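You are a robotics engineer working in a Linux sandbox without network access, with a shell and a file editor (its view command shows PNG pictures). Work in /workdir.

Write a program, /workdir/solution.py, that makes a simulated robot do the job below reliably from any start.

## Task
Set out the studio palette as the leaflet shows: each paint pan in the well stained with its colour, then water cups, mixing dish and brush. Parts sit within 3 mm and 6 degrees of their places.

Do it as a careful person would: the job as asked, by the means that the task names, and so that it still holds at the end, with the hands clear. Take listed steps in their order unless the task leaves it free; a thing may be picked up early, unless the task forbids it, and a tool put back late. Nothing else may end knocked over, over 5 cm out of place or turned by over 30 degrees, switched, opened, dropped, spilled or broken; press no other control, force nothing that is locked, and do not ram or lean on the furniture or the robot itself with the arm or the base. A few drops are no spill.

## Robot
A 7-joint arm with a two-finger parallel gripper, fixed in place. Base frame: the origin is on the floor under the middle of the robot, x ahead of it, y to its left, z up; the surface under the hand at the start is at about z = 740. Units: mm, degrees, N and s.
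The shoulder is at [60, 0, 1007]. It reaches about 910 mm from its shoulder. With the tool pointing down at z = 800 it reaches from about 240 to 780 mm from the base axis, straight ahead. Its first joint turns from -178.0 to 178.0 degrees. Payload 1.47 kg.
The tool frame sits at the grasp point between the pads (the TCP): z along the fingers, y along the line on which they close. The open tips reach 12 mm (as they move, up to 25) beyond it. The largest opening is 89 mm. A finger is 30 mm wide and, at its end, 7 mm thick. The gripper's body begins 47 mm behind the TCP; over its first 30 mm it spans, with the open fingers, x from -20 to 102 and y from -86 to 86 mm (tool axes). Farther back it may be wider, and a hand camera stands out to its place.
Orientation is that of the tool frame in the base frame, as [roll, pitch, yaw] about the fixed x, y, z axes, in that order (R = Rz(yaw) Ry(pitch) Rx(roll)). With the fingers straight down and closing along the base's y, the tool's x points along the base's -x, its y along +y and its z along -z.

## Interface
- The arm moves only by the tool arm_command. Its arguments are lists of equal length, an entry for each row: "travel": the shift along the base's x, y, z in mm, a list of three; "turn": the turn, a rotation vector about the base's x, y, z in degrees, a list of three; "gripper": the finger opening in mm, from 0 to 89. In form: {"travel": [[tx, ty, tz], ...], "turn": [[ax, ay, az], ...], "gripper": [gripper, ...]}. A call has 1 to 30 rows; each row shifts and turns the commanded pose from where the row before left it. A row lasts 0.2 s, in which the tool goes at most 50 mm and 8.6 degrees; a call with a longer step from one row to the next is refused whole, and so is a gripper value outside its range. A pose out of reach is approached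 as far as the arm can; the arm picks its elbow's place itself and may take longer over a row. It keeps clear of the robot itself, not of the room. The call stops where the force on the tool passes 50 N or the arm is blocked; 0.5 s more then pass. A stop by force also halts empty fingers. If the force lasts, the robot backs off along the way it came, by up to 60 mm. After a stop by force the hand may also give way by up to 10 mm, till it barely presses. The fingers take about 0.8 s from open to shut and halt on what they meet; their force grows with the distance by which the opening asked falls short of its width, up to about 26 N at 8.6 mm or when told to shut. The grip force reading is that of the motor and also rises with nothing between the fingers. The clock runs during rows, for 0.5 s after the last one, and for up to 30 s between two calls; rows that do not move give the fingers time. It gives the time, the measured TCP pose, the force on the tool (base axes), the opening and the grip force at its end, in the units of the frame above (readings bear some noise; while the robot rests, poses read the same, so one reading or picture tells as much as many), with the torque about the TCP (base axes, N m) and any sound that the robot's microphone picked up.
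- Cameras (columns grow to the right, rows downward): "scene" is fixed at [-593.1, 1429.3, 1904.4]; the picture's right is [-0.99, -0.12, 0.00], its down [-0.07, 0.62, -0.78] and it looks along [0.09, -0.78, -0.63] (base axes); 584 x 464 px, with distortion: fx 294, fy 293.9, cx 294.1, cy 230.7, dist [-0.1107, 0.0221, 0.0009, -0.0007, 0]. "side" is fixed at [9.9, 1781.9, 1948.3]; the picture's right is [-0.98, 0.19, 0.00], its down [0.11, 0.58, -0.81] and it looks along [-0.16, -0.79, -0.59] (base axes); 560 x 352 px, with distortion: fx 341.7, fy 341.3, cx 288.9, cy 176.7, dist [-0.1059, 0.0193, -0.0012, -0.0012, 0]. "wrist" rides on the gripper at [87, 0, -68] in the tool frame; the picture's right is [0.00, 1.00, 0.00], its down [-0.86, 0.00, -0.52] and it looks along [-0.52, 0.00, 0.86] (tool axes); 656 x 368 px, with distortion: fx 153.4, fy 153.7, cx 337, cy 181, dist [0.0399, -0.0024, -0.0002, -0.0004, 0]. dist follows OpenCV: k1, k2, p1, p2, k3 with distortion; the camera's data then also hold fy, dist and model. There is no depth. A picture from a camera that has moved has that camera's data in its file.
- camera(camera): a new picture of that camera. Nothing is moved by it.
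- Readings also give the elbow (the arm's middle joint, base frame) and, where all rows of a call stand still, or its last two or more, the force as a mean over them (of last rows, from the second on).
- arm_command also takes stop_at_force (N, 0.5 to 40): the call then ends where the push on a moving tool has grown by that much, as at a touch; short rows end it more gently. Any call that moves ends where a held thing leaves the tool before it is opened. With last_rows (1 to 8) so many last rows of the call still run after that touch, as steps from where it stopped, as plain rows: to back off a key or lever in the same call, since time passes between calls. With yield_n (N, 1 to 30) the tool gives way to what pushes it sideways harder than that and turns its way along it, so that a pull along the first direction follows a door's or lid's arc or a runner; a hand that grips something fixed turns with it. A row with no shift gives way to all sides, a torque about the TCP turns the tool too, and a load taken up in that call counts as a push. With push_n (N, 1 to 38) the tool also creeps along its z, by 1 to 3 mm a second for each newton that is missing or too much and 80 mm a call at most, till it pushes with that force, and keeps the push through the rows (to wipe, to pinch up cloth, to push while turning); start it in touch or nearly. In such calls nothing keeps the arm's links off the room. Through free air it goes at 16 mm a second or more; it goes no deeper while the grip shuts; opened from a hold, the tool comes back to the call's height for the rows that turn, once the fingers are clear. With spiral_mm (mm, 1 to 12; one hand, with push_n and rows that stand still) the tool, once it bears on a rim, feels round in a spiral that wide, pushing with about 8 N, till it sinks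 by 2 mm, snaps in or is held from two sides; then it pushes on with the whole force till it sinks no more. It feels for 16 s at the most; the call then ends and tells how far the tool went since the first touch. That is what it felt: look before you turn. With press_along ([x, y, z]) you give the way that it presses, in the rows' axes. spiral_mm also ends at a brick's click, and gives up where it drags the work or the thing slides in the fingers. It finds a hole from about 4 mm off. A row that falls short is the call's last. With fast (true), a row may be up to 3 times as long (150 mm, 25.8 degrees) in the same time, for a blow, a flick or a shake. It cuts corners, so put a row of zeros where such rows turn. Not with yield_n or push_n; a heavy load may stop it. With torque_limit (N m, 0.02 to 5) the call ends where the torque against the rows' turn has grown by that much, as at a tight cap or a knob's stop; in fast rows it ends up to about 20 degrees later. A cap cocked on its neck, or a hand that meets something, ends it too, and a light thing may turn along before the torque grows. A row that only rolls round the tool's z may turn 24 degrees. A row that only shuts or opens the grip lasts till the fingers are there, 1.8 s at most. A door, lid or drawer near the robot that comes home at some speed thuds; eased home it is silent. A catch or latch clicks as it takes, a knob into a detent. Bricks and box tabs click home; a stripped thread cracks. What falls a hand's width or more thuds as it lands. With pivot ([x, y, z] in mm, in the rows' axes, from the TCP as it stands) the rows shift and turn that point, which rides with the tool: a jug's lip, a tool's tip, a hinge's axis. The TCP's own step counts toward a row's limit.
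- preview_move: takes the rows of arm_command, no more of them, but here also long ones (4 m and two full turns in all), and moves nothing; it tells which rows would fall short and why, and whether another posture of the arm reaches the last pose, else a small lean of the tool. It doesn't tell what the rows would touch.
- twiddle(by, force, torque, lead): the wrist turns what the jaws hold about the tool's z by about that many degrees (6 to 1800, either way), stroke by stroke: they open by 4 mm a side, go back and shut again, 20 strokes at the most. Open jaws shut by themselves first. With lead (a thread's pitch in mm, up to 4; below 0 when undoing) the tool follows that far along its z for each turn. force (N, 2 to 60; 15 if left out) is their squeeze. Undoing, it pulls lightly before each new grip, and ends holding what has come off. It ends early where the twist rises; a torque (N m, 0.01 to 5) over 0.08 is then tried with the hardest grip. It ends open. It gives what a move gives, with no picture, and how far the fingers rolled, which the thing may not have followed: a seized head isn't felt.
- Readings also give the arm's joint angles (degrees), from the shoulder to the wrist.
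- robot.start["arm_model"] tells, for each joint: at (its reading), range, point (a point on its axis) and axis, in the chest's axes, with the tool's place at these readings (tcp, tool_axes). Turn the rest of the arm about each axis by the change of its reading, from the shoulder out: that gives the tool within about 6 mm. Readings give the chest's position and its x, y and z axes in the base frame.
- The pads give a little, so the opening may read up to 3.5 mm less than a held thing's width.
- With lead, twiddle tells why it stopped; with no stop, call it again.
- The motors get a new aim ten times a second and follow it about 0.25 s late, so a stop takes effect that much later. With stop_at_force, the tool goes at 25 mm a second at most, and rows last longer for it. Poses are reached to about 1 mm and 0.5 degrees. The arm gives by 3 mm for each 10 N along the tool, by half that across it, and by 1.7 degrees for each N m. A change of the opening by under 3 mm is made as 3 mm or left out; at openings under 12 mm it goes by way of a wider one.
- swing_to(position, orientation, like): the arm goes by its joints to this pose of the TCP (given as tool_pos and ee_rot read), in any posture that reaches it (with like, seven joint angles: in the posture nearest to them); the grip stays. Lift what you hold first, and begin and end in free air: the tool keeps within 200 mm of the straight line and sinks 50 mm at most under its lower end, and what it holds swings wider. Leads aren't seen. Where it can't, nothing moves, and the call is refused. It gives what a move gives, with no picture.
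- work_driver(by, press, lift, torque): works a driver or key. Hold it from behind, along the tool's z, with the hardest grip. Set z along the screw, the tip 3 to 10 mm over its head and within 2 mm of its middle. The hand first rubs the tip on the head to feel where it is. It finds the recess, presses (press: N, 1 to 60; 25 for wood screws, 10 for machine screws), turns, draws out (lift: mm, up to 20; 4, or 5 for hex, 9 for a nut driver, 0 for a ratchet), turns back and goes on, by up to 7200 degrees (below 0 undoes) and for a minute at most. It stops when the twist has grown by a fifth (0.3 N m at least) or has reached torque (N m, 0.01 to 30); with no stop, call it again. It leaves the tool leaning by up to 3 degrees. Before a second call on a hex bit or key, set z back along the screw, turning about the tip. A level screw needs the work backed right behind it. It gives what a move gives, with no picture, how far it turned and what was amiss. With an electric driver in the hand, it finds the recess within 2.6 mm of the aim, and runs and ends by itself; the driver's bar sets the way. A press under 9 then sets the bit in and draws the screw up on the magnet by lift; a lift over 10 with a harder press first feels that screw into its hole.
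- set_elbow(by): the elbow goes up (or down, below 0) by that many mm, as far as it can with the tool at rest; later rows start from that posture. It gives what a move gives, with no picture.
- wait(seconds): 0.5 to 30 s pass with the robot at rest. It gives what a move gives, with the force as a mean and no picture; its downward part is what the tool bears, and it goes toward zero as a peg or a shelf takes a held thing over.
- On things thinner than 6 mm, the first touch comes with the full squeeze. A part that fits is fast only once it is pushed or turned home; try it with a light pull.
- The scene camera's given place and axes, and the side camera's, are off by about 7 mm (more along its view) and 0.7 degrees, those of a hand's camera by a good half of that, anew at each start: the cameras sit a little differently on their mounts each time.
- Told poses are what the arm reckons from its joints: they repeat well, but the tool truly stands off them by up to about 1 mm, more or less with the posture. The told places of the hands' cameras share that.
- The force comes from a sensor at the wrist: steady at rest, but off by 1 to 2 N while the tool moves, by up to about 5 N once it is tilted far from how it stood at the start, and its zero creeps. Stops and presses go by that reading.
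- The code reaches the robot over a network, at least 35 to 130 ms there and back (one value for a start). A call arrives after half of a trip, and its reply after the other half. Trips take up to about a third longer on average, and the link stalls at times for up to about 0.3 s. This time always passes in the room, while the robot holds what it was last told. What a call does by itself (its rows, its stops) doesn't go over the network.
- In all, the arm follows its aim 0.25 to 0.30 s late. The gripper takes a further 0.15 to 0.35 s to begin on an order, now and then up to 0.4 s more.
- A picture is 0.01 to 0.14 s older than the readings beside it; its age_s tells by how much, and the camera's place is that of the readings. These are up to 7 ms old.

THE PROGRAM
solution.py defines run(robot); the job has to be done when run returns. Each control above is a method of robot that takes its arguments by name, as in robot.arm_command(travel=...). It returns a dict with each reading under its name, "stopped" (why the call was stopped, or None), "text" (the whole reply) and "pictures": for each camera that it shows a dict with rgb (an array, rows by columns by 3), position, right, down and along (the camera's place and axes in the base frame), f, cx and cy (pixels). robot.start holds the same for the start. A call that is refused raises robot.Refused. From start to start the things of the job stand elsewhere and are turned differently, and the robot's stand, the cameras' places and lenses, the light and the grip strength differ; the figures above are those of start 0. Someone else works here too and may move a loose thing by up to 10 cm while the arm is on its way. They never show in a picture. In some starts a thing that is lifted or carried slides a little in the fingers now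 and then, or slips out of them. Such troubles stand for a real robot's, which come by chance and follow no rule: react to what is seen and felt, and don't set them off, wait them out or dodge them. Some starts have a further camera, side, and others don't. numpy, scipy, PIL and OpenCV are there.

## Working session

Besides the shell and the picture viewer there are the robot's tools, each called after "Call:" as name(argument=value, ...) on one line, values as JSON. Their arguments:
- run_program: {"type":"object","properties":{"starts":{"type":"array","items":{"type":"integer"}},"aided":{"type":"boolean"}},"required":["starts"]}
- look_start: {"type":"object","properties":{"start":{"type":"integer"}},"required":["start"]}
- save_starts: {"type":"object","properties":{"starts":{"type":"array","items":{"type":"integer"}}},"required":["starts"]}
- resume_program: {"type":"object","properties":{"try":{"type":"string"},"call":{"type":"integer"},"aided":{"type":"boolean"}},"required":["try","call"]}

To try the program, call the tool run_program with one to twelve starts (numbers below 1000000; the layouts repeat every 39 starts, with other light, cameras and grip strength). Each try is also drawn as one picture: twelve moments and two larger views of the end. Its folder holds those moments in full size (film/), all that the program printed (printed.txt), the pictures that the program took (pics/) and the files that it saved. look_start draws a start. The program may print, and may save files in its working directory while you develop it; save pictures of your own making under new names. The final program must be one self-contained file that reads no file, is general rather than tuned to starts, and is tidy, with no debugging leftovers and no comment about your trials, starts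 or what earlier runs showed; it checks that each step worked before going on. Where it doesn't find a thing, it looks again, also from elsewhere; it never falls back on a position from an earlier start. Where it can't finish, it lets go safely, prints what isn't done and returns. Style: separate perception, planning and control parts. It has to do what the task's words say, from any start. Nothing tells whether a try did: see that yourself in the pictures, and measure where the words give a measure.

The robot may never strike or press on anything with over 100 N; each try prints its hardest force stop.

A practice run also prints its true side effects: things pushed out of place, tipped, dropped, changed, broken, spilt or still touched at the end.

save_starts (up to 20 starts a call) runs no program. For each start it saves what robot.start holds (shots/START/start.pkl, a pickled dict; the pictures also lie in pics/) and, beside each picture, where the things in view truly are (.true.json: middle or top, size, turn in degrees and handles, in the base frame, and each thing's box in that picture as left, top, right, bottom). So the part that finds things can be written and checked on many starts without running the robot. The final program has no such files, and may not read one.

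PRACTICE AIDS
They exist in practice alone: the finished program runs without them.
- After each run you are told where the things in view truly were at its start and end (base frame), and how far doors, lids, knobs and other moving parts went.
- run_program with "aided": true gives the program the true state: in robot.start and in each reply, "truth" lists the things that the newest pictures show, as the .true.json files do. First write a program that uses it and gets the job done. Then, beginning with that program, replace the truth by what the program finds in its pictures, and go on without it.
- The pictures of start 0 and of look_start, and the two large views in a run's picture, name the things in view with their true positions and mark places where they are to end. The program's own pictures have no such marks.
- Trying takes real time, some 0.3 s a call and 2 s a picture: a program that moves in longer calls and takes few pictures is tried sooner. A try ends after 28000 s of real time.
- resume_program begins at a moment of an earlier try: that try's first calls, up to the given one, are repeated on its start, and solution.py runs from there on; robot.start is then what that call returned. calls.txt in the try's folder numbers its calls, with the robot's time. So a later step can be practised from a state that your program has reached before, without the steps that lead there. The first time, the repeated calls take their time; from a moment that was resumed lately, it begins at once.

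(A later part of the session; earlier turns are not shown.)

```bash
cd /workdir && cat src/00_head.py src/30_parts.py
```

```text
"""Sets out the studio palette: paint pans, water cups, mixing dish and brush.

The file has five parts: geometry and the shapes of things, perception (the
wrist camera), planning (postures, grips, places), control (the arm) and the
job itself.  Lengths are in mm and angles in degrees; a pose is a 4 x 4 matrix.
"""
import collections
import contextlib
import copy
import functools
import itertools

import cv2
import numpy as np
from scipy.optimize import linear_sum_assignment
from scipy.spatial.transform import Rotation

# =============================================================================
# Geometry
# =============================================================================

X, Y, Z = np.eye(3)


def unit(v):
    v = np.asarray(v, float)
    return v / (np.linalg.norm(v, axis=-1, keepdims=True) + 1e-12)


def turn(vector):
    """Rotation matrix of a rotation vector in degrees."""
    return cv2.Rodrigues(np.radians(np.asarray(vector, float)))[0]


def turn_vector(matrix):
    return Rotation.from_matrix(matrix).as_rotvec(degrees=True)


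def angle_between(a, b):
    return float(np.degrees(np.arccos(np.clip(unit(a) @ unit(b), -1, 1))))


def bearing(v):
    return float(np.degrees(np.arctan2(v[1], v[0])))


def wrap(angle, period=360.0):
    return (angle + period / 2) % period - period / 2


def pose(position=(0, 0, 0), rotation=None):
    t = np.eye(4)
    t[:3, 3] = position
    if rotation is not None:
        t[:3, :3] = rotation
    return t


def inverse(t):
    return pose(-t[:3, 3] @ t[:3, :3], t[:3, :3].T)


def carry(t, points):
    """Points of a pose's own frame, given in the frame that the pose is told in."""
    return np.asarray(points, float) @ t[:3, :3].T + t[:3, 3]


def shifted(t, by):
    return pose(t[:3, 3] + by, t[:3, :3])


def nudged(t, step):
    """A pose shifted by step[:3] and turned by step[3:], in its own axes."""
    return t @ pose(step[:3], turn(step[3:6]))


def difference(a, b):
    """The step that nudges pose a to pose b."""
    d = inverse(a) @ b
    return np.r_[d[:3, 3], turn_vector(d[:3, :3])]


def hand_axes(heading, lean=0.0):
    """Tool axes pointing down, camera toward the heading, fingers leaning that way."""
    return turn(Z * heading) @ turn(-Y * lean) @ np.diag([1.0, -1.0, -1.0])


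def corners(low, high):
    return np.array(list(itertools.product(*zip(low, high))), float)


# =============================================================================
# Perception: the parts
# =============================================================================

TURNED_OVER = pose(rotation=turn(Y * 180))
BUSY = 0.045
WALL_SHADE, MOUTH_SHADE = 0.43, 37.0
SURE = {PAINTED_PAN: 0.35, PALE_PAN: 0.24, WHITE_PAN: 0.3, CUP: 0.3, DISH: 0.33, BRUSH: 0.4}
FAINT = np.array([0.06, 0.14, 0.14])


class Part:
    """A part as it was last seen."""

    def __init__(self, shape, where, score=0.0):
        self.shape, self.pose, self.score = shape, where, score

    @property
    def centre(self):
        return self.pose[:3, 3]

    @property
    def tilt(self):
        return angle_between(self.pose[:3, 2], Z)

    def pieces(self):
        """Points on each of the part's convex pieces."""
        return [carry(self.pose, piece) for piece in self.shape.pieces]

    def gap(self, other):
        """The distance between the two, seen from above."""
        mine, theirs = (np.vstack(part.pieces())[::3, :2] for part in (self, other))
        return np.linalg.norm(mine[:, None] - theirs, axis=2).min()

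    def overlaps(self, other):
        """Whether the two reach well into each other."""
        if np.linalg.norm(self.centre - other.centre) > self.shape.radius + other.shape.radius:
            return False
        for a, b in ((self, other), (other, self)):
            inside = carry(inverse(a.pose) @ b.pose, np.vstack([b.shape.skin, 0.5 * b.shape.skin]))
            if (np.abs(inside) < a.shape.half * 0.75).all(1).mean() > 0.02:
                return True
        return False


def at_home(name, palette):
    return Part(SHAPES[name], palette @ HOMES[name])


def line_responses(before, middle, after, far_before, far_after):
    """How much tones sampled across a line look like a ridge, a step and an edge."""
    pale, left, right = middle[..., 3], far_before[..., 3], far_after[..., 3]
    ridge = np.minimum(pale - (left + right) / 2, 3 * (pale - np.maximum(left, right)))
    change = after - before
    return ridge, change[..., 3], np.sqrt((change[..., 0] ** 2 + change[..., 1] ** 2 + change[..., 2] ** 2) / 3)


def saturated(response, faint):
    response = np.maximum(response - faint / 4, 0)
    return response / (response + faint)


def part_marks(view, shape, where, reach):
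    """Where a picture shows a part's lines: points, pixels, directions, weights, strengths."""
    weights = shape.weights_from(carry(inverse(where), view.eye), where[2, :3])
    index = np.nonzero(weights)[0]
    if not len(index):
        return None
    points, axes = carry(where, shape.points[index]), where[:3, :3].T
    pixels, across = crossings(view, points, shape.along[index] @ axes, shape.toward[index] @ axes)
    good = view.shows(pixels + 2 * across) & view.shows(pixels - 2 * across)
    index, pixels, across = index[good], pixels[good], across[good]
    if not len(index):
        return None
    offsets = np.arange(-reach - 2.5, reach + 2.6, 0.5)
    tones = sample(view.tone, pixels[:, None] + across[:, None] * offsets[:, None])
    responses = line_responses(tones[:, 2:-6], tones[:, 4:-4], tones[:, 6:-2], tones[:, :-8], tones[:, 8:])
    looks, offsets = shape.looks[index], offsets[4:-4]
    nearness = 1 - 0.4 * (offsets / (reach + 0.5)) ** 2
    offset, height = best_peaks(np.choose(looks[:, None], responses) * nearness, offsets)
    return (shape.points[index], pixels + across * offset[:, None], across, weights[index],
            saturated(height, FAINT[looks]))


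LOOSE, LEVEL = (8, 8, 8, 20, 20, 20), (8, 8, 0, 0, 0, 20)


def fit_part(shape, where, views, spread=LOOSE, reaches=(4, 3, 2, 1.5), frame=None):
    """Fits a part's pose to pictures; it may shift and turn by spread along a frame's axes."""
    hub = pose(where[:3, 3], None if frame is None else frame[:3, :3])
    local, values = inverse(hub) @ where, np.zeros(6)
    score = 0.0
    for reach in reaches:
        marks = [(v, part_marks(v, shape, where, reach)) for v in views]
        marks = [(v, *m) for v, m in marks if m is not None]
        if not marks:
            break
        weights, strengths = (np.concatenate([m[k] for m in marks]) for k in (4, 5))

        def residuals(trial):
            moved = nudged(hub, trial) @ local
            return np.concatenate([((v.project(carry(moved, points)) - seen) * across).sum(1)
                                   for v, points, seen, across, _, _ in marks])

        values, misfit = solve(residuals, values, spread, 0.4 + reach / 4,
                               weights * strengths / (4 * shape.grain))
        where = nudged(hub, values) @ local
        met = weights * strengths / (1 + (misfit / 0.9) ** 4)
        score = float(met.sum() / (weights.sum() + 30))
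    return Part(shape, where, score)


def best_views(views, point, count, slanting=False):
    """The nearest views that show the surroundings of a point, from above or from aslant."""
    around = point + ring(25, 0, 8)[0]
    merits = []
    for view in views:
        steep = max(unit(view.eye - point)[2], 0)
        angle = steep * (1.08 - steep ** 2) if slanting else steep ** 0.5
        merits.append(view.shows(view.project(around)).mean() ** 3 * angle / np.linalg.norm(view.eye - point))
    return [views[i] for i in np.argsort(merits)[::-1][:count] if merits[i] > 0.3 * max(merits) > 0]


class Patch:
    """A piece of a picture as a camera facing it would see it, with maps of its lines."""

    WAYS = 16

    def __init__(self, view, centre, grain, half):
        sight = unit(centre - view.eye)
        right = unit(np.cross(sight, Y))
        self.axes = np.array([right, np.cross(sight, right), sight]).T
        self.eye, self.half, self.size = view.eye, half, 2 * half + 1
        self.zoom = np.linalg.norm(centre - view.eye) / grain
        fine = (np.arange(2 * self.size) - self.size + 0.5) * grain / 2
        pixels = view.project(centre + fine[None, :, None] * right + fine[:, None, None] * self.axes[:, 1])
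        tone = cv2.resize(sample(view.tone, pixels), None, fx=0.5, fy=0.5, interpolation=cv2.INTER_AREA)
        self.seen = cv2.erode(view.shows(pixels[::2, ::2]).astype(np.uint8), np.ones((3, 3), np.uint8))
        maps = []
        for way in ring(1, 0, self.WAYS)[0][:self.WAYS // 2, :2]:
            before, after, far_before, far_after = (
                cv2.warpAffine(tone, np.c_[np.eye(2), -way * d], tone.shape[:2], borderMode=cv2.BORDER_REPLICATE)
                for d in (-1, 1, -1.7, 1.7))
            maps.append(line_responses(before, tone, after, far_before, far_after))
        maps = np.array(maps).swapaxes(0, 1)
        maps = np.concatenate([maps, maps * np.float32([1, -1, 1])[:, None, None, None]], 1)
        crosswise = np.roll(maps, self.WAYS // 4, 1)
        crosswise[STEP] = np.abs(crosswise[STEP])
        maps -= 0.6 * np.maximum(crosswise, 0)
        maps = saturated(maps, np.float32(FAINT)[:, None, None, None])
        maps = np.where(self.seen, maps * 255, 50).astype(np.uint8).reshape(-1, self.size)
        self.maps = cv2.dilate(maps, cv2.getStructuringElement(cv2.MORPH_CROSS, (3, 3))).ravel()

    def project(self, points):
        local = (points - self.eye) @ self.axes
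        return local[..., :2] / local[..., 2:] * self.zoom

    def _flat(self, pixels):
        pixels = np.round(pixels).astype(np.int32)
        return pixels[..., 0] + pixels[..., 1] * self.size

    def scores(self, shape, rotations, centres, count=36):
        """How well a shape shows in each rotation at each of that rotation's centres."""
        middle = centres.mean(1)
        weights = shape.weights_from(np.einsum("hi,hij->hj", self.eye - middle, rotations), rotations[:, 2])
        rows = np.arange(len(weights))[:, None]
        shares = (weights + 1e-6).cumsum(1)
        chosen = np.searchsorted((shares / shares[:, -1:] + rows).ravel(), rows + (np.arange(count) + 0.5) / count)
        chosen %= weights.shape[1]
        points, along, toward = (v[chosen] @ rotations.transpose(0, 2, 1)
                                 for v in (shape.points, shape.along, shape.toward))
        pixels, across = crossings(self, points + middle[:, None], along, toward)
        way = np.round(np.arctan2(across[..., 1], across[..., 0]) / (2 * np.pi) * self.WAYS) % self.WAYS
        lines = ((shape.looks[chosen] * self.WAYS + way).astype(np.int32) * self.size ** 2
                 + self._flat(pixels - self.project(middle)[:, None]))
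        cells = lines[..., None] + self._flat(self.project(centres) + self.half)[:, None]
        return self.maps.take(cells, mode="clip").sum(1, dtype=np.uint16) / (255 * count)


def resting_turns(shape, downhill, rests):
    """The rotations in which a part may lie, also leaning over a step."""
    step = min(10.0, 190 * shape.grain / shape.radius)
    level = [[turn(Z * angle) @ rest for angle in np.arange(0, period or 1, step)]
             for rest, period in shape.rests[:rests]]
    rotations = sum(level, [])
    if downhill is not None and shape is BRUSH:
        rotations += [r @ turn(Y * lean) for r in level[0] for lean in (-9, 9)]
    elif downhill is not None and shape is DISH:
        rotations += [turn(axis * 10) @ r for axis in ring(1, 0, 6)[0] for r in level[0]]
    elif downhill is not None and shape is CUP:
        rotations += [turn(axis * lean) for lean in (15, 30, 45) for axis in ring(1, 0, 8 + lean // 5)[0]]
        rotations += [r @ turn(Y * lean) for r in level[1][::2] for lean in (-18, 18)]
    elif downhill is not None:
        for lean, aside in ((16, -35), (16, 35), (26, 0), (36, -25), (36, 25)):
            rotations += [turn(turn(Z * aside) @ np.cross(Z, downhill) * lean) @ r for r in level[0]]
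    return np.array(rotations)


def guesses(shape, patches, spot, ground, rests):
    """The few best poses of a shape within the tile round a spot."""
    step = 1.6 * shape.grain
    spots = level_grid(pose(spot, ground.frame[:3, :3]), [-7.5 * step] * 2, [8 * step] * 2, 0, step)
    spots = spots.reshape(-1, 3)
    rotations = resting_turns(shape, ground.downhill(spot, 30 * shape.grain), rests)
    centres = np.repeat(spots[None], len(rotations), 0)
    centres[..., 2] = ground.rest_heights(shape, rotations, spots)
    if shape is BRUSH:
        rotations, centres = np.vstack([rotations] * 2), np.vstack([centres, centres + Z * CRADLE_HEIGHT])
    scores = np.mean([patch.scores(shape, rotations, centres) for patch in patches], 0)
    found = []
    for index in np.argsort(-scores.max(1))[:25]:
        where = pose(centres[index, scores[index].argmax()], rotations[index])
        if all(angle_between(where[:3, 2], other.pose[:3, 2]) > 28
               or np.linalg.norm(where[:3, 3] - other.centre) > 15 for other in found):
            found.append(Part(shape, where, scores[index].max()))
    return [part for part in found[:3] if part.score > max(0.25, found[0].score - 0.1)]


def search(shapes, views, ground, low, high, thorough=True):
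    """Parts of these shapes (of one grain) within a box of the ground's frame, the best first.

    A search that is not thorough leaves out the palette and the rarer ways of lying.
    """
    grain, radius = shapes[0].grain, max(shape.radius for shape in shapes)
    tile = 16 * 1.6 * grain
    counts = np.ceil(np.subtract(high, low) / tile - 1e-6)
    first = np.add(low, high) / 2 - (counts - 1) * tile / 2
    rough = []
    for spot in level_grid(ground.frame, first, first + (counts - 0.5) * tile, 0, tile).reshape(-1, 3):
        spot[2] = ground.height(spot) + 10
        if ground.height(spot, ground.tall) > spot[2] + 40 or (not thorough and ground.is_on_palette(spot, -5)):
            continue
        near = best_views(views, spot, 3, shapes[0] is CUP)
        around = spot + level_grid(np.eye(4), (-tile / 2,) * 2, (tile / 2 + 1,) * 2, 0, tile / 4)
        if near and np.min([pick(v.busy, v.project(around)) for v in near[:2]], 0).max() > BUSY:
            patches = [Patch(v, spot, grain, int((radius + tile * 0.75) / grain) + 4) for v in near]
            rough += [part for shape in shapes for part in guesses(shape, patches, spot, ground, 5 if thorough else 3)]
    rough.sort(key=lambda part: -part.score)
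    fitted = []
    for i, part in enumerate(rough):
        rivals = [other.score for other in rough[:i] if other.shape is part.shape
                  and np.linalg.norm(other.centre - part.centre) < 0.7 * radius]
        if len(rivals) < 4 and max(rivals, default=0) < part.score + 0.12:
            fitted.append(fit_part(part.shape, part.pose, best_views(views, part.centre, 4, part.shape is CUP)))
    return sorted(fitted, key=lambda part: -part.score)


def wall_colours(pan, views, heights, least=0.0):
    """For each wall of a pan that shows so many pixels high: the view, the wall's normal, its colours at heights."""
    along = np.linspace(-0.3, 0.3, 5)[None, :, None]
    for view in best_views(views, pan.centre, 5):
        for out, run in ((X, Y), (-X, Y), (Y, X), (-Y, X)):
            points = carry(pan.pose, (out / 2 + along * run) * PAN_SIZE + Z * np.reshape(heights, (-1, 1, 1)))
            colours, seen = view.flattened(points)
            normal, sight = pan.pose[:3, :3] @ out, view.eye - points[0, 2]
            facing = normal @ unit(sight)
            pixels = facing * PAN_SIZE[2] * view.focal[0] / np.linalg.norm(sight)
            if facing > 0.25 and seen.mean() > 0.7 and pixels > least:
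                yield view, normal, np.median(colours, 1)


def lit_colour(pan, views, ground):
    """The colour of a pan's paint where it is well lit but neither burnt out nor in glare, or None."""
    samples = [(view, np.median(rows, 0)) for view, normal, rows in wall_colours(pan, views, (1.7, 2.7, 3.7))
               if normal[2] > 0.6]
    top = level_grid(pan.pose, (-6.5, -11), (7, 12), PAN_SIZE[2] / 2, 5.5)
    for view in best_views(views, pan.centre, 5):
        colour, seen = view.flattened(top)
        if pan.tilt < 53 and pan.pose[:3, 2] @ unit(view.eye - pan.centre) > 0.35 and seen.mean() > 0.7:
            samples.append((view, np.median(colour[seen], 0)))
    samples = [(view, colour) for view, colour in samples if colour.max() < 251] or samples
    colours = sorted((colour / ground.light(view) for view, colour in samples), key=lambda c: -abs(tint(c)))
    return np.median(colours[:(len(colours) + 1) // 2], 0) if colours else None


def tint(colours):
    """Hue and saturation as the angle and the size of a complex number."""
    return colours @ np.exp(2j * np.pi * np.arange(3) / 3) / (np.max(colours, -1) + 1e-6)


def colour_misfits(colour, scatter=1.0):
    """How far a colour is from each paint, in units of the usual scatter; hue is steadier than the rest."""
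    paints = np.array([well[3] for well in PAN_WELLS.values()], float)
    depth, noise = np.abs(tint(paints)), 2.2 / (colour.max() + 1)
    off = (tint(colour) / tint(paints) - 1) * depth
    misfits = [off.imag / np.hypot(0.016 + 0.025 * depth, noise), off.real / np.hypot(0.018 + 0.08 * depth, noise),
               np.log((colour.max() + 20) / (paints.max(1) + 20)) / 0.17]
    return dict(zip(PAN_WELLS, np.linalg.norm(misfits, axis=0) / scatter))


def paint_misfits(pan, views, ground):
    """How far a pan's paint is from each named one, or None; face down it shows only its shaded band."""
    if pan.tilt < 135:
        colour = lit_colour(pan, views, ground)
        return None if colour is None else colour_misfits(colour)
    colours = [row / ground.light(view) for view, _, rows in wall_colours(pan, views, (1.5, 3.5), 5.5) for row in rows]
    return colour_misfits(np.mean(sorted(colours, key=min)[:2], 0) / WALL_SHADE, 1.8) if colours else None


def looks_white(misfits):
    return misfits["white"] < min(misfits.values()) + 1


def naming_cost(misfits, name):
    """How much speaks against a name: its paint's misfit, and more where another suits better."""
    return 0.6 * misfits[name] + 1.5 * (misfits[name] - min(misfits.values()))


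def distinct(parts, others=()):
    """Those of the parts, the best first, that reach into no better one and none of the others."""
    kept = []
    for part in parts:
        if not any(part.overlaps(other) for other in [*kept, *others]):
            kept.append(part)
    return kept


def mouth_shade(cup, views, ground):
    """How bright the open end of a lying cup looks, or None if it stands or no picture shows that end."""
    disc = carry(cup.pose, ring(10, CUP_HEIGHT / 2, 12)[0])[None]
    shades = []
    for view in views if abs(cup.tilt - 90) < 25 else ():
        colours, seen = view.flattened(disc)
        if unit(view.eye - disc[0, 0]) @ cup.pose[:3, 2] > 0.3 and seen.all():
            shades.append(np.median(colours[0] / ground.light(view)))
    return np.mean(shades) if shades else None


def steeliness(cup, views, ground):
    """From 0.3 to 1: how much the wall of a cup on the palette looks like steel, not like paint or palette."""
    if not ground.is_on_palette(cup.centre, 10):
        return 1.0
    wall = np.vstack([ring(CUP_RADIUS, z, 24)[0] for z in (-11, -4, 4, 11)])
    points, out = carry(cup.pose, wall), unit(wall * (1, 1, 0)) @ cup.pose[:3, :3].T
    around = level_grid(pose(cup.centre * (1, 1, 0)), (-70, -70), (71, 71), ground.palette[2, 3], 7)
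    steel = []
    for view in best_views(views, cup.centre, 4, True):
        colours, seen = view.flattened(around)
        white = colours[seen & ground.is_on_palette(around, -3)].mean(-1)
        white = np.percentile(white, 65) if len(white) > 30 else np.inf
        colours, seen = view.flattened(points[None])
        colours = colours[seen & ((unit(view.eye - points) * out).sum(1) > 0.25)] / ground.cast
        steel += list((colours.mean(1) < 0.8 * white) & (np.ptp(colours, axis=1) < 12 + 0.25 * colours.max(1)))
    return float(np.interp(np.mean(steel), (0.4, 0.7), (0.3, 1.0))) if len(steel) > 10 else 0.7


def laid_down(shape, where, ground):
    """A pose moved up or down till the part meets the floor, if that is but a little way."""
    gap = ground.rest_heights(shape, where[None, :3, :3], where[None, :3, 3])[0, 0] - where[2, 3]
    return shifted(where, Z * gap) if abs(gap) < 6 else where


def settled(part, views, ground):
    """The part laid exactly on a face, if it seems to rest on one on level ground."""
    for rest, _ in part.shape.rests:
        ups = [rest[2], rest[2] * (-1, -1, 1)]
        if part.shape.is_round:
            ups = [unit(part.pose[2, :3] * (1, 1, 0)) * np.hypot(*rest[2, :2]) + Z * rest[2, 2]]
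        for up in ups:
            up = part.pose[:3, :3] @ up
            if angle_between(up, Z) < 7:
                rotation = Rotation.align_vectors([Z], [up])[0].as_matrix() @ part.pose[:3, :3]
                height = ground.rest_heights(part.shape, rotation[None], part.centre[None])[0, 0]
                level = fit_part(part.shape, pose((*part.centre[:2], height), rotation), views, LEVEL)
                share = 0.9 if part.shape.radius > 40 else 0.8 if ground.is_on_palette(part.centre) else 0.6
                if abs(height - part.centre[2]) < 4.5 and level.score > share * part.score:
                    return level
    return part


def merit(part, views, ground):
    """A fit's score, weighed by how the part lies and what its faces look like."""
    floor = ground.rest_heights(part.shape, part.pose[None, :3, :3], part.centre + ring(3, 0, 6)[0]).min()
    score = part.score * np.interp(floor - part.centre[2], (1.5, 3.5), (1.0, 0.6))
    if part.shape is CUP:
        shade = mouth_shade(part, views, ground)
        if shade is not None and shade < MOUTH_SHADE:
            return score * 1.4
        score *= steeliness(part, views, ground)
        if shade is not None:
            return score * np.interp(shade, (MOUTH_SHADE, 65), (1.1, 0.6))
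    if part.shape in (PAINTED_PAN, PALE_PAN) and part.tilt > 135:
        foot = paint_misfits(Part(part.shape, part.pose @ TURNED_OVER), views, ground)
        return score * (1.0 if foot is None else 1.3 if looks_white(foot) else 0.3)
    return score * np.interp(part.tilt, (100, 112, 160, 170), (1.0, 0.7, 0.7, 0.9))


def best_reading(shape, fits, views, ground):
    """The pose that suits a shape best, starting from rival fits of one part, also turned over."""
    views = best_views(views, fits[0].centre, 4, shape is CUP)
    starts = [fit.pose for fit in fits[:4]]
    if shape is not DISH:
        starts += [laid_down(shape, start @ TURNED_OVER, ground) for start in starts[:2]]
    readings = [settled(fit_part(shape, start, views), views, ground) for start in starts]
    return max(readings, key=lambda reading: merit(reading, views, ground))


def pan_costs(pan, views, ground):
    """How much speaks against each name for a pan. One that looks white may be another lying face down."""
    upright = Part(pan.shape, pan.pose @ TURNED_OVER) if pan.tilt > 135 else pan
    misfits = paint_misfits(upright, views, ground)
    costs = {name: naming_cost(misfits, name) if misfits else 4.0 for name in PAN_WELLS}
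    if misfits and upright.tilt < 45 and looks_white(misfits):
        turned = fit_part(PAINTED_PAN, laid_down(pan.shape, upright.pose @ TURNED_OVER, ground), views)
        band = paint_misfits(turned, views, ground)
        for name in PAN_WELLS if turned.score > 0.35 else ():
            cost = naming_cost(band, name) if band else 3.0
            costs[name] = costs[name] + np.clip(cost - 3, 0, 6) if name == "white" else min(costs[name], 1 + cost / 2)
    return costs


def name_pans(fits, names, views, ground, others):
    """Tells by their paint which of the fitted pans are the named ones."""
    pans = distinct([fit for fit in fits if fit.score > 0.3], others)
    cost = np.full((len(names), len(pans) + len(names)), 6.0)
    for j, pan in enumerate(pans):
        costs = pan_costs(pan, best_views(views, pan.centre, 5), ground)
        cost[:, j] = [min(costs[name] + 14 * max(0.0, 0.55 - pan.score), 7) for name in names]
    named = {}
    for i, j in zip(*linear_sum_assignment(cost)):
        if j < len(pans) and cost[i, j] < 6:
            rivals = [fit for fit in fits if np.linalg.norm(fit.centre - pans[j].centre) < 12]
            named[names[i]] = best_reading(SHAPES[names[i]], rivals, views, ground)
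    return named


def candidates(name, views, ground, low, high, others, count=1, thorough=True):
    """What may be the named part within a box of the ground's frame, the likeliest first."""
    shape = SHAPES[name]
    if shape.kind == "pan":
        fits = search([PAINTED_PAN, WHITE_PAN], views, ground, low, high, thorough)
        return list(name_pans(fits, [name], views, ground, others).values())
    fits = [fit for fit in search([shape], views, ground, low, high, thorough) if fit.score > 0.6 * SURE[shape]]
    fits.sort(key=lambda fit: -merit(fit, views, ground))
    return [best_reading(shape, [fit for fit in fits if np.linalg.norm(fit.centre - best.centre) < 12], views, ground)
            for best in distinct(fits, others)[:count]]


def confirmed(name, part, views, ground):
    """The part fitted anew if the pictures still show it about where it was, or None.

    A pan that lies face down shows weakly.  So may a cup, but little else looks like its rim or its black mouth.
    """
    found, sure = best_reading(part.shape, [part], views, ground), SURE[part.shape]
    if name in PAN_WELLS and pan_costs(found, views, ground)[name] > 8:
        return None
    if name in CUPS and (mouth_shade(found, views, ground) or np.inf) < MOUTH_SHADE:
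        sure *= 0.5
    elif name in CUPS:
        sure *= 0.6 if found.tilt < (50 if ground.is_on_palette(found.centre) else 10) else 1.0
        sure /= max(steeliness(found, views, ground), 0.8)
    elif found.tilt > 135:
        sure *= 0.7
    shift = np.linalg.norm(found.centre - part.centre)
    seen_twice = part.score > sure and shift < 2.5 and angle_between(found.pose[:3, 2], part.pose[:3, 2]) < 8
    return found if shift < 8 and found.score > max(0.21, sure + (-0.05 if seen_twice else 0.05)) else None


def off_home(name, part, palette):
    """How far a part is from its place: level distance, height and angle; the forks centre the brush."""
    home = palette @ HOMES[name]
    shift = (part.centre - home[:3, 3]) @ palette[:3, :3] * (1, 0.5 if part.shape is BRUSH else 1, 1)
    angle = angle_between(part.pose[:3, 2], home[:3, 2])
    if not part.shape.is_round:
        angle = np.hypot(angle, wrap(bearing(part.pose[:3, 0]) - bearing(home[:3, 0]), 180))
    return np.array([np.linalg.norm(shift[:2]), abs(shift[2]), angle])
```

```bash
cd /workdir && cat src/70_job.py
```

```text
# =============================================================================
# The job
# =============================================================================

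TOLERANCE = np.array([2.1, 3.0, 5.5])
ATTEMPTS, SURVEYS, PATIENCE = 14, 12, 2


class Job:
    """Finds the things and sets them out one by one."""

    def __init__(self, robot):
        self.robot = robot
        self.arm = Arm(robot)
        self.hand = Hand(self.arm)
        self.kinematics = self.arm.kinematics
        self.ground = None
        self.parts, self.placed, self.dropped = {}, set(), set()
        self.cradle, self.fixtures = [], []
        self.surveys = self.failed_grips = 0

    # Looking ---------------------------------------------------------------

    def others(self, *names):
        return [part for name, part in self.parts.items() if name not in names]

    def loose(self, name):
        """The names of the other parts that are yet to be placed."""
        return [other for other in self.parts if other != name and other not in self.placed]

    def mark(self, name, placed):
        self.placed = self.placed | {name} if placed else self.placed - {name}
        self.lay_palette(self.ground.palette)

    def room(self, name=None):
        """The room for handling the named part, or for moving about among all of them."""
        return Room(self.ground, self.others(name), self.cradle + self.fixtures, 14.0 * bool(self.dropped))

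    def look_at(self, room, point, distance, heading, lean):
        """A picture of a point, from as near to the wished side as the arm and the room allow."""
        if self.hand.held is None:
            self.arm.grip = OPEN
        changes = sorted(itertools.product((0, -25, 25, -50, 50, -90, 90), (0, 12, -12, 25, -25, 40), (0, 0.35)),
                         key=lambda change: np.abs(change) @ (0.5, 1, 30))
        inward, tries = unit((self.kinematics.shoulder - point) * (1, 1, 0)), 0
        for aside, more, back in changes:
            tool = viewpoint(point + inward * back * distance, distance, heading + aside, lean + more, room.cruise)
            if tries < 3 and room.is_open(tool, OPEN) and self.kinematics.posture(tool) is not None:
                tries += 1
                with contextlib.suppress(Trouble):
                    if self.arm.travel(tool, room):
                        return [self.arm.look()]
        return []

    def spot_the_palette(self):
        """A picture that shows the palette and its rough pose; the hand turns about to find it."""
        arm, start = self.arm, self.arm.raised(self.arm.tool, TABLE_GUESS + 300)
        for angle in (None, 0, 35, -35, 70, -70, 105, -105):
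            if angle is not None and not arm.swing(pose(turn(Z * angle) @ (420, 0, start[2, 3]), hand_axes(angle, 15))):
                continue
            view = arm.look()
            palette, score = spot_palette(view)
            if score > 0.45:
                palette, share = calibrate([view], palette, arm.mount)
                if share > 0.5:
                    return view, palette
        raise Trouble("the palette is not in sight")

    def find_palette(self):
        """Measures the palette and the camera's mount from several sides and by a light touch."""
        arm = self.arm
        view, palette = self.spot_the_palette()
        views, room = [view], Room(Ground(palette))
        for distance, aside, lean in ((230, 0, 20), (190, 60, 35), (170, 110, 0), (190, -50, 30),
                                      (160, -110, -5), (150, 0, 50), (150, -60, -15)):
            views += self.look_at(room, palette[:3, 3], distance, self.kinematics.azimuth(palette[:3, 3]) + aside, lean)
            palette, share = calibrate(views, palette, arm.mount)
        if share < 0.5:
            raise Trouble("the palette could not be measured")
        spots = [carry(palette, (x, -90, tip_reach(0))) for x in (-130, 130)]
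        spot = min(spots, key=lambda s: abs(np.linalg.norm(s[:2]) - 480))
        touch = pose(spot, hand_axes(self.kinematics.azimuth(spot)))
        arm.grip = 0.0
        if arm.travel(shifted(touch, Z * 8), room) and not arm.feel(shifted(touch, -Z * 4), 1.0, 2):
            arm.follow([arm.aim])
            if abs(arm.tool[2, 3] - spot[2]) < 3.5:
                palette = calibrate(views, shifted(palette, Z * (arm.tool[2, 3] - spot[2])), arm.mount, True)[0]
        arm.move(shifted(arm.aim, Z * 40))
        self.ground = Ground(palette)
        return views

    def palette_in(self, view, hidden=()):
        """The palette's pose as a close picture shows it, or None; notes it if the palette has slid."""
        view = view.without(hidden)
        palette, share = palette_nearby(view, self.ground.palette, self.placed)
        if share < 0.65:
            rival = palette_nearby(view, self.ground.palette, self.placed, far=True)
            palette, share = rival if rival[1] > share + 0.1 else (palette, share)
        if share < 0.5:
            return None
        if np.abs(difference(self.ground.palette, palette) * (1, 1, 0, 0, 0, 2)).max() > 1:
            self.lay_palette(self.ground.on_the_mat(palette))
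        return palette

    def lay_palette(self, palette):
        self.ground.lay_palette(palette, self.placed)
        self.parts.update({name: at_home(name, palette) for name in self.placed})

    def find_palette_again(self):
        """Looks from high above for a palette that is not where it was."""
        centre = self.ground.palette[:3, 3]
        for aside in (0, 50, -50):
            for view in self.look_at(self.room(), centre, 260, self.kinematics.azimuth(centre) + aside, 10):
                rough = spot_palette(view, centre[2])[0]
                palette, share = palette_nearby(view, rough, self.placed, far=True)
                if share > 0.5:
                    return self.lay_palette(self.ground.on_the_mat(palette))
        raise Trouble("the palette is not in sight")

    def survey(self, views=()):
        """Looks all round the palette, each time from other sides, and takes stock of the loose parts."""
        palette, room, views = self.ground.palette, self.room(), list(views)
        twist = (0, 40, -40)[self.surveys % 3]
        for x, y, aside, lean in SURVEY:
            point = carry(palette, (x, y, 0))
            views += self.look_at(room, point, 190, self.kinematics.azimuth(point) + aside + twist, lean)
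        self.ground = Ground(palette, views)
        earlier, self.parts = self.parts, {}
        self.lay_palette(palette)
        self.take_stock(views, self.surveys > 0)
        self.find_cups(views, [earlier[cup] for cup in CUPS if cup in earlier])
        for name, part in earlier.items():
            if name not in self.parts and distinct([part], self.others()):
                self.parts[name] = part
        self.surveys += 1
        self.note_cradle()

    def take_stock(self, views, thorough):
        """Finds dish, brush and pans in pictures of the whole mat."""
        ground = self.ground
        low, high = ground.surroundings()
        for name, box in (("mixing dish", (low + 30, high - 30)), ("brush", ((-80, 110), (80, 180))),
                          ("brush", (low + 30, high - 30))):
            if name not in self.parts:
                found = candidates(name, views, ground, *box, self.others())
                self.parts.update({name: part for part in found if part.score > SURE[part.shape]})
        missing = [name for name in PAN_WELLS if name not in self.parts]
        if missing:
            fits = search([PAINTED_PAN, WHITE_PAN], views, ground, low, high, thorough)
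            self.parts.update(name_pans(fits, missing, views, ground, self.others()))

    def find_cups(self, views, earlier):
        """A cup shows little from afar, so each likely spot is looked at closely."""
        missing = [name for name in CUPS if name not in self.parts]
        if not missing:
            return
        low, high = self.ground.surroundings()
        likely = candidates(CUPS[0], views, self.ground, low, high, self.others(), 6, self.surveys > 0)
        for guess in distinct(earlier + likely):
            if missing and distinct([guess], self.others()):
                cup = self.look_closely(missing[0], guess)[0]
                if cup and distinct([cup], self.others()):
                    self.parts[missing.pop(0)] = cup

    def note_cradle(self):
        """A brush that lies above the mat is on its cradle, which stays behind."""
        brush = self.parts.get("brush")
        if brush and not self.cradle and not self.ground.is_on_palette(brush.centre):
            if brush.centre[2] - self.ground.height(brush.centre) > BRUSH_RADIUS + 5:
                axes = pose(brush.centre, turn(Z * bearing(brush.pose[:3, 2])))
                self.cradle = [carry(axes, corners((x - 5, -14, -10), (x + 5, 14, 6))) for x in (-FORK_X, FORK_X)]

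    def inspect(self, part, distance=135):
        """Close pictures of a part from two sides, or three if it does not lie flat."""
        room, heading = self.room(), self.kinematics.azimuth(part.centre)
        sides = [(heading + aside, 0) for aside in (-50, 50)]
        if part.shape is not BRUSH and part.tilt > 135:
            sides = [(heading + aside, -10) for aside in (-75, 0, 75)]
        elif part.shape is not BRUSH and part.tilt > 45:
            axis = heading + wrap(bearing(part.pose[:3, 2]) - heading, 180)
            sign = -1 if axis > heading else 1
            sides = [(axis + sign * aside, lean) for aside, lean in ((15, -8), (90, 20), (165, -8))]
        elif distance > 135 or (part.shape is not BRUSH and part.tilt > 6):
            sides = [(heading + aside, lean) for aside, lean in ((-85, 0), (0, 15), (85, 0))]
        if self.kinematics.spin(self.arm.tool) > 0:
            sides.reverse()
        distance += 0.6 * (part.shape.radius - 25)
        return [view for side in sides for view in self.look_at(room, part.centre, distance, *side)]

    def nearby(self, name, views, point, reach, count=1):
        spot = self.ground.local(point)[:2]
        return views and candidates(name, views, self.ground, spot - reach, spot + reach, self.others(name), count)

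    def look_closely(self, name, guess):
        """The named part if it lies about as guessed, or None, and close pictures of the spot."""
        views = self.inspect(guess)
        part = confirmed(name, guess, views, self.ground) if views else None
        if part and abs(part.tilt - guess.tilt) < 30:
            return part, views
        for other in self.nearby(name, views, guess.centre, 16):
            views = self.inspect(other) + views
            return confirmed(name, other, views, self.ground), views
        return None, views

    def seek(self, name, guess):
        """The same for a part that may have moved some way off; after a failed grip the guess does not come first."""
        for distance in (200, None, 240) if self.failed_grips else (None, 200, 240):
            views = distance and self.inspect(Part(PAINTED_PAN, pose(guess.centre)), distance)
            for other in self.nearby(name, views, guess.centre, 128, 3) if distance else [guess]:
                part, views = self.look_closely(name, other)
                if part:
                    return part, views
        return None, []

    def find(self, name):
        """Where the named part is now, and close pictures of it; looks ever more widely."""
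        for again in (False, True, True):
            if again and self.surveys < SURVEYS:
                self.survey()
            if name in self.parts:
                part, views = self.seek(name, self.parts[name])
                if part:
                    self.parts[name] = part = Part(part.shape, levelled(part), part.score)
                    return part, views
                del self.parts[name]
        raise Lost("it was not found")

    def aligned(self, views, hidden=()):
        """Those of the pictures that show the palette, freed by it of the arm's small errors."""
        seen = [(view, self.palette_in(view, hidden)) for view in views]
        return [view.aligned(palette, self.ground.palette) for view, palette in seen if palette is not None]

    def sits_right(self, name, views):
        """Whether aligned pictures show the named part seated in its place; a cup may have jammed aslant."""
        palette, shape = self.ground.palette, SHAPES[name]
        views = [view.without(self.others(name)) for view in views] if shape is DISH else views
        part = fit_part(shape, palette @ HOMES[name], views, LEVEL)
        if len(views) > 1:
            askew = fit_part(shape, palette @ HOMES[name], views)
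            if shape is CUP and askew.tilt > 3.2 and askew.score > 1.15 * part.score:
                return False
            part = askew if askew.score > 1.25 * part.score else part
        least = SURE[shape] * (0.6 if shape is CUP else 0.7)
        return part.score > least and (off_home(name, part, palette) < TOLERANCE).all()

    def is_home(self, name, views):
        """Whether a part that has just been seen or let go is in its place."""
        part = self.parts[name]
        return ((off_home(name, part, self.ground.palette) < TOLERANCE + (3, 2, 3)).all()
                and self.sits_right(name, self.aligned(views, [part])))

    # Handling --------------------------------------------------------------

    def pick(self, name, part, views, aside=False):
        """Picks a part up by the best plan that the arm can carry out, after a last look."""
        arm, room = self.arm, self.room(name)
        slacks = (SLACK, SNUG) if self.failed_grips < PATIENCE else (SLACK,)
        for plan in Planner(self.kinematics, room, self.hand.snags).plans(name, part, slacks, aside):
            tool = part.pose @ plan.grip
            arm.grip = plan.width + plan.slack
            if not arm.travel(backed(tool, HOVER), room, [backed(tool, HOVER / 2), tool, shifted(tool, Z * 40)]):
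                continue
            self.failed_grips += 1
            view = arm.look()
            last = fit_part(part.shape, part.pose, [view], LEVEL)
            if last.score < 0.5 * part.score or np.linalg.norm(last.centre - part.centre) > 3:
                raise Trouble("the part has moved")
            part = fit_part(part.shape, part.pose, [view, view, *views[:3]], (2, 2, 0.1, 0.1, 0.1, 3))
            self.hand.take(part, plan.grip, plan.width)
            self.failed_grips = 0
            return plan
        return None

    def carry_to(self, name, tool, height):
        """Brings the held part to a height above a pose of the hand."""
        arrived = self.arm.travel(shifted(tool, Z * height), self.room(name), [tool])
        self.hand.check_hold()
        if not arrived:
            raise Trouble("the place is out of reach")

    def line_up(self, name, home, height):
        """Holds the part so high over its place; gives the hand's pose that will seat it."""
        arm, hand = self.arm, self.hand
        for _ in range(4):
            over = shifted(self.ground.palette @ home @ inverse(hand.held), Z * height)
            if np.abs(difference(arm.aim, over)).max() > 12:
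                self.carry_to(name, shifted(over, -Z * height), height)
            view = hand.look()
            hand.check_hold()
            palette = self.palette_in(view, [hand.part()])
            if palette is None:
                self.find_palette_again()
                continue
            seated = self.ground.on_the_mat(palette) @ home @ inverse(hand.held)
            change = np.abs(difference(arm.aim, shifted(seated, Z * height))).max()
            if change <= 12:
                arm.move(shifted(seated, Z * height))
            if change < 3:
                return seated
        raise Trouble("the part could not be lined up")

    def put_home(self, name, plan):
        """Lines the held part up over its place, lowers it in and lets go."""
        arm, hand = self.arm, self.hand
        height = WELL_DEPTH + 8
        for attempt in range(3):
            seated = self.line_up(name, plan.home, height)
            short = hand.lower(seated)
            if short > 4.2 and attempt == 2 and hand.shape is not BRUSH:
                short = hand.jiggle(seated)
            hand.check_hold()
            if short < 4.2:
                self.parts[name] = hand.let_go(Z)
                return
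            arm.move(shifted(seated, Z * height))
        raise Trouble("the part does not go in")

    def set_down(self, name, tool):
        """Sets the held part down on the mat, for a new grip."""
        arm, hand = self.arm, self.hand
        self.carry_to(name, tool, 30)
        arm.feel(shifted(tool, -Z * 5), 1.5, 3, 12)
        if arm.tool[2, 3] - tool[2, 3] > 9 and hand.is_holding():
            self.fixtures.append(hand.part().centre + corners((-35, -35, -10), (35, 35, 5)))
            raise Blocked("something lies on that spot")
        part = hand.let_go(-arm.tool[:3, 2])
        self.parts[name] = Part(part.shape, self.as_it_falls(part))

    def as_it_falls(self, part):
        """The pose in which a part that is let go will probably come to lie."""
        rotation = part.pose[:3, :3]
        if part.shape is not BRUSH and part.tilt < 45:
            rotation = Rotation.align_vectors([Z], [rotation[:, 2]])[0].as_matrix() @ rotation
        return pose((*part.centre[:2], self.ground.rest_heights(part.shape, rotation[None], part.centre[None])[0, 0]),
                    rotation)

    def free_the_hand(self, name):
        """After a mishap: sets down what the fingers still hold and notes where the part may be."""
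        arm, hand = self.arm, self.hand
        if hand.held is None:
            return
        for rank in range(3):
            if hand.is_holding():
                ends = Planner(self.kinematics, self.room(name)).set_downs(hand.part(), inverse(hand.held), hand.width)
                for _, tool, _ in cheapest(ends)[rank:rank + 1]:
                    with contextlib.suppress(Trouble):
                        return self.set_down(name, tool)
        if hand.is_holding():
            arm.feel(shifted(arm.tool, -Z * 150), 3, 3)
        part = hand.let_go(Z)
        self.parts[name] = Part(part.shape, self.as_it_falls(part))
        self.dropped.add(name)

    def clear_the_way(self, part, gap, names):
        """Moves aside the nearest of the named things within a gap of a part; tells whether there was one."""
        near = {name: np.linalg.norm(self.parts[name].centre - part.centre) / 4 + self.parts[name].gap(part)
                for name in names if self.parts[name].gap(part) < gap}
        for name in sorted(near, key=near.get)[:2]:
            self.mark(name, placed=False)
            try:
                plan = self.pick(name, *self.find(name), aside=True)
                if plan:
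                    self.set_down(name, plan.release)
                    return True
            except Lost:
                continue
            finally:
                self.free_the_hand(name)
        return False

    def push_out(self, name, part):
        """Pushes a brush that lies against the palette lengthwise into the open; tells whether it could."""
        arm, room = self.arm, self.room(name)
        if part.shape is not BRUSH or self.ground.is_on_palette(part.centre):
            return False
        for first, last in Planner(self.kinematics, room).pushes(part):
            arm.grip = 0.0
            if arm.travel(shifted(first, Z * HOVER), room, [first, last]):
                if arm.feel(first, 2.5, 4, 10):
                    arm.move(last, 5, stop_at_force=4)
                    self.parts[name] = Part(BRUSH, shifted(part.pose, (arm.aim - first)[:3, 3]))
                arm.move(shifted(arm.aim, Z * HOVER))
                return True
        return False

    def make_room(self, name, part):
        """For a part that cannot be gripped: moves it or a neighbour, or else forgets what seemed to be in the way."""
        stuck, self.failed_grips = not self.failed_grips, 0
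        if not (self.push_out(name, part) or self.clear_the_way(part, 55, self.loose(name))
                or self.clear_the_way(part, 12, list(self.placed))) and stuck:
            self.hand.snags.clear()
            self.fixtures.clear()
            raise Blocked("there is no way to grip it")

    def bring_home(self, name):
        """One go at a part; tells whether it is then in its place."""
        self.clear_the_way(at_home(name, self.ground.palette), 12, self.loose(name))
        part, views = self.find(name)
        if self.is_home(name, views):
            return True
        plan = self.pick(name, part, views)
        if plan is None:
            self.make_room(name, part)
        elif plan.home is None:
            self.set_down(name, plan.release)
        else:
            self.put_home(name, plan)
            return self.is_home(name, [self.arm.look()])
        return False

    def set_out(self, name):
        """Brings one part to its place, in as many goes as that takes; where it is blocked, looks round anew."""
        self.mark(name, placed=False)
        self.hand.snags.clear()
        self.failed_grips = 0
        last_survey = min(self.surveys + 2, SURVEYS)
        for _ in range(ATTEMPTS):
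            try:
                if self.bring_home(name):
                    self.dropped.discard(name)
                    return self.mark(name, placed=True)
            except Lost:
                return
            except Trouble as trouble:
                self.free_the_hand(name)
                if isinstance(trouble, Blocked) and self.surveys < last_survey:
                    self.survey()

    def doubtful(self):
        """Those placed parts that pictures of the whole palette do not show in their places."""
        palette, room = self.ground.palette, self.room()
        views = []
        for x, y, aside in ((-70, -50, -50), (-70, 50, 50), (70, 50, -50), (70, -50, 50)):
            point = carry(palette, (x, y, 0))
            views += self.look_at(room, point, 160, self.kinematics.azimuth(point) + aside, 5)
        if len(self.aligned(views)) < 2:
            self.find_palette_again()
        views = self.aligned(views)
        return [name for name in HOMES if name in self.placed and not self.sits_right(
            name, best_views(views, self.parts[name].centre, 3, SHAPES[name] is CUP))]

    def work(self):
        self.survey(self.find_palette())
        if len(self.parts) < len(HOMES):
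            self.survey()
        due = []
        for stage in STAGES:
            due += stage
            for name in stage:
                self.set_out(name)
            for name in self.doubtful() + [name for name in due if name not in self.placed]:
                self.set_out(name)

    def withdraw(self):
        self.arm.move(self.arm.raised(self.arm.aim, TABLE_GUESS + 150))
        self.arm.set_grip(OPEN)


# Points of the palette's frame to look at: x, y, the camera's turn from outward and the hand's lean.
SURVEY = ((-170, -130, 0, 15), (-350, -130, -40, 15), (-350, 0, 40, 10), (-330, 150, -30, 15), (-170, 150, 30, 25),
          (0, 150, -20, 30), (170, 150, 40, 25), (220, 120, -70, 10), (350, 150, 0, 15), (340, 110, 70, 5),
          (370, 0, -40, 10), (210, 0, 30, 10), (350, -140, 40, 15), (180, -140, -30, 15), (0, -150, 20, 15))


def run(robot):
    job = Job(robot)
    try:
        job.work()
    except Trouble as trouble:
        print(f"Stopped: {trouble}.")
    job.withdraw()
    undone = [name + " pan" * (name in PAN_WELLS) for name in HOMES if name not in job.placed]
    print("Not set out: " + ", ".join(undone) + "." if undone else "The palette is set out.")
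```

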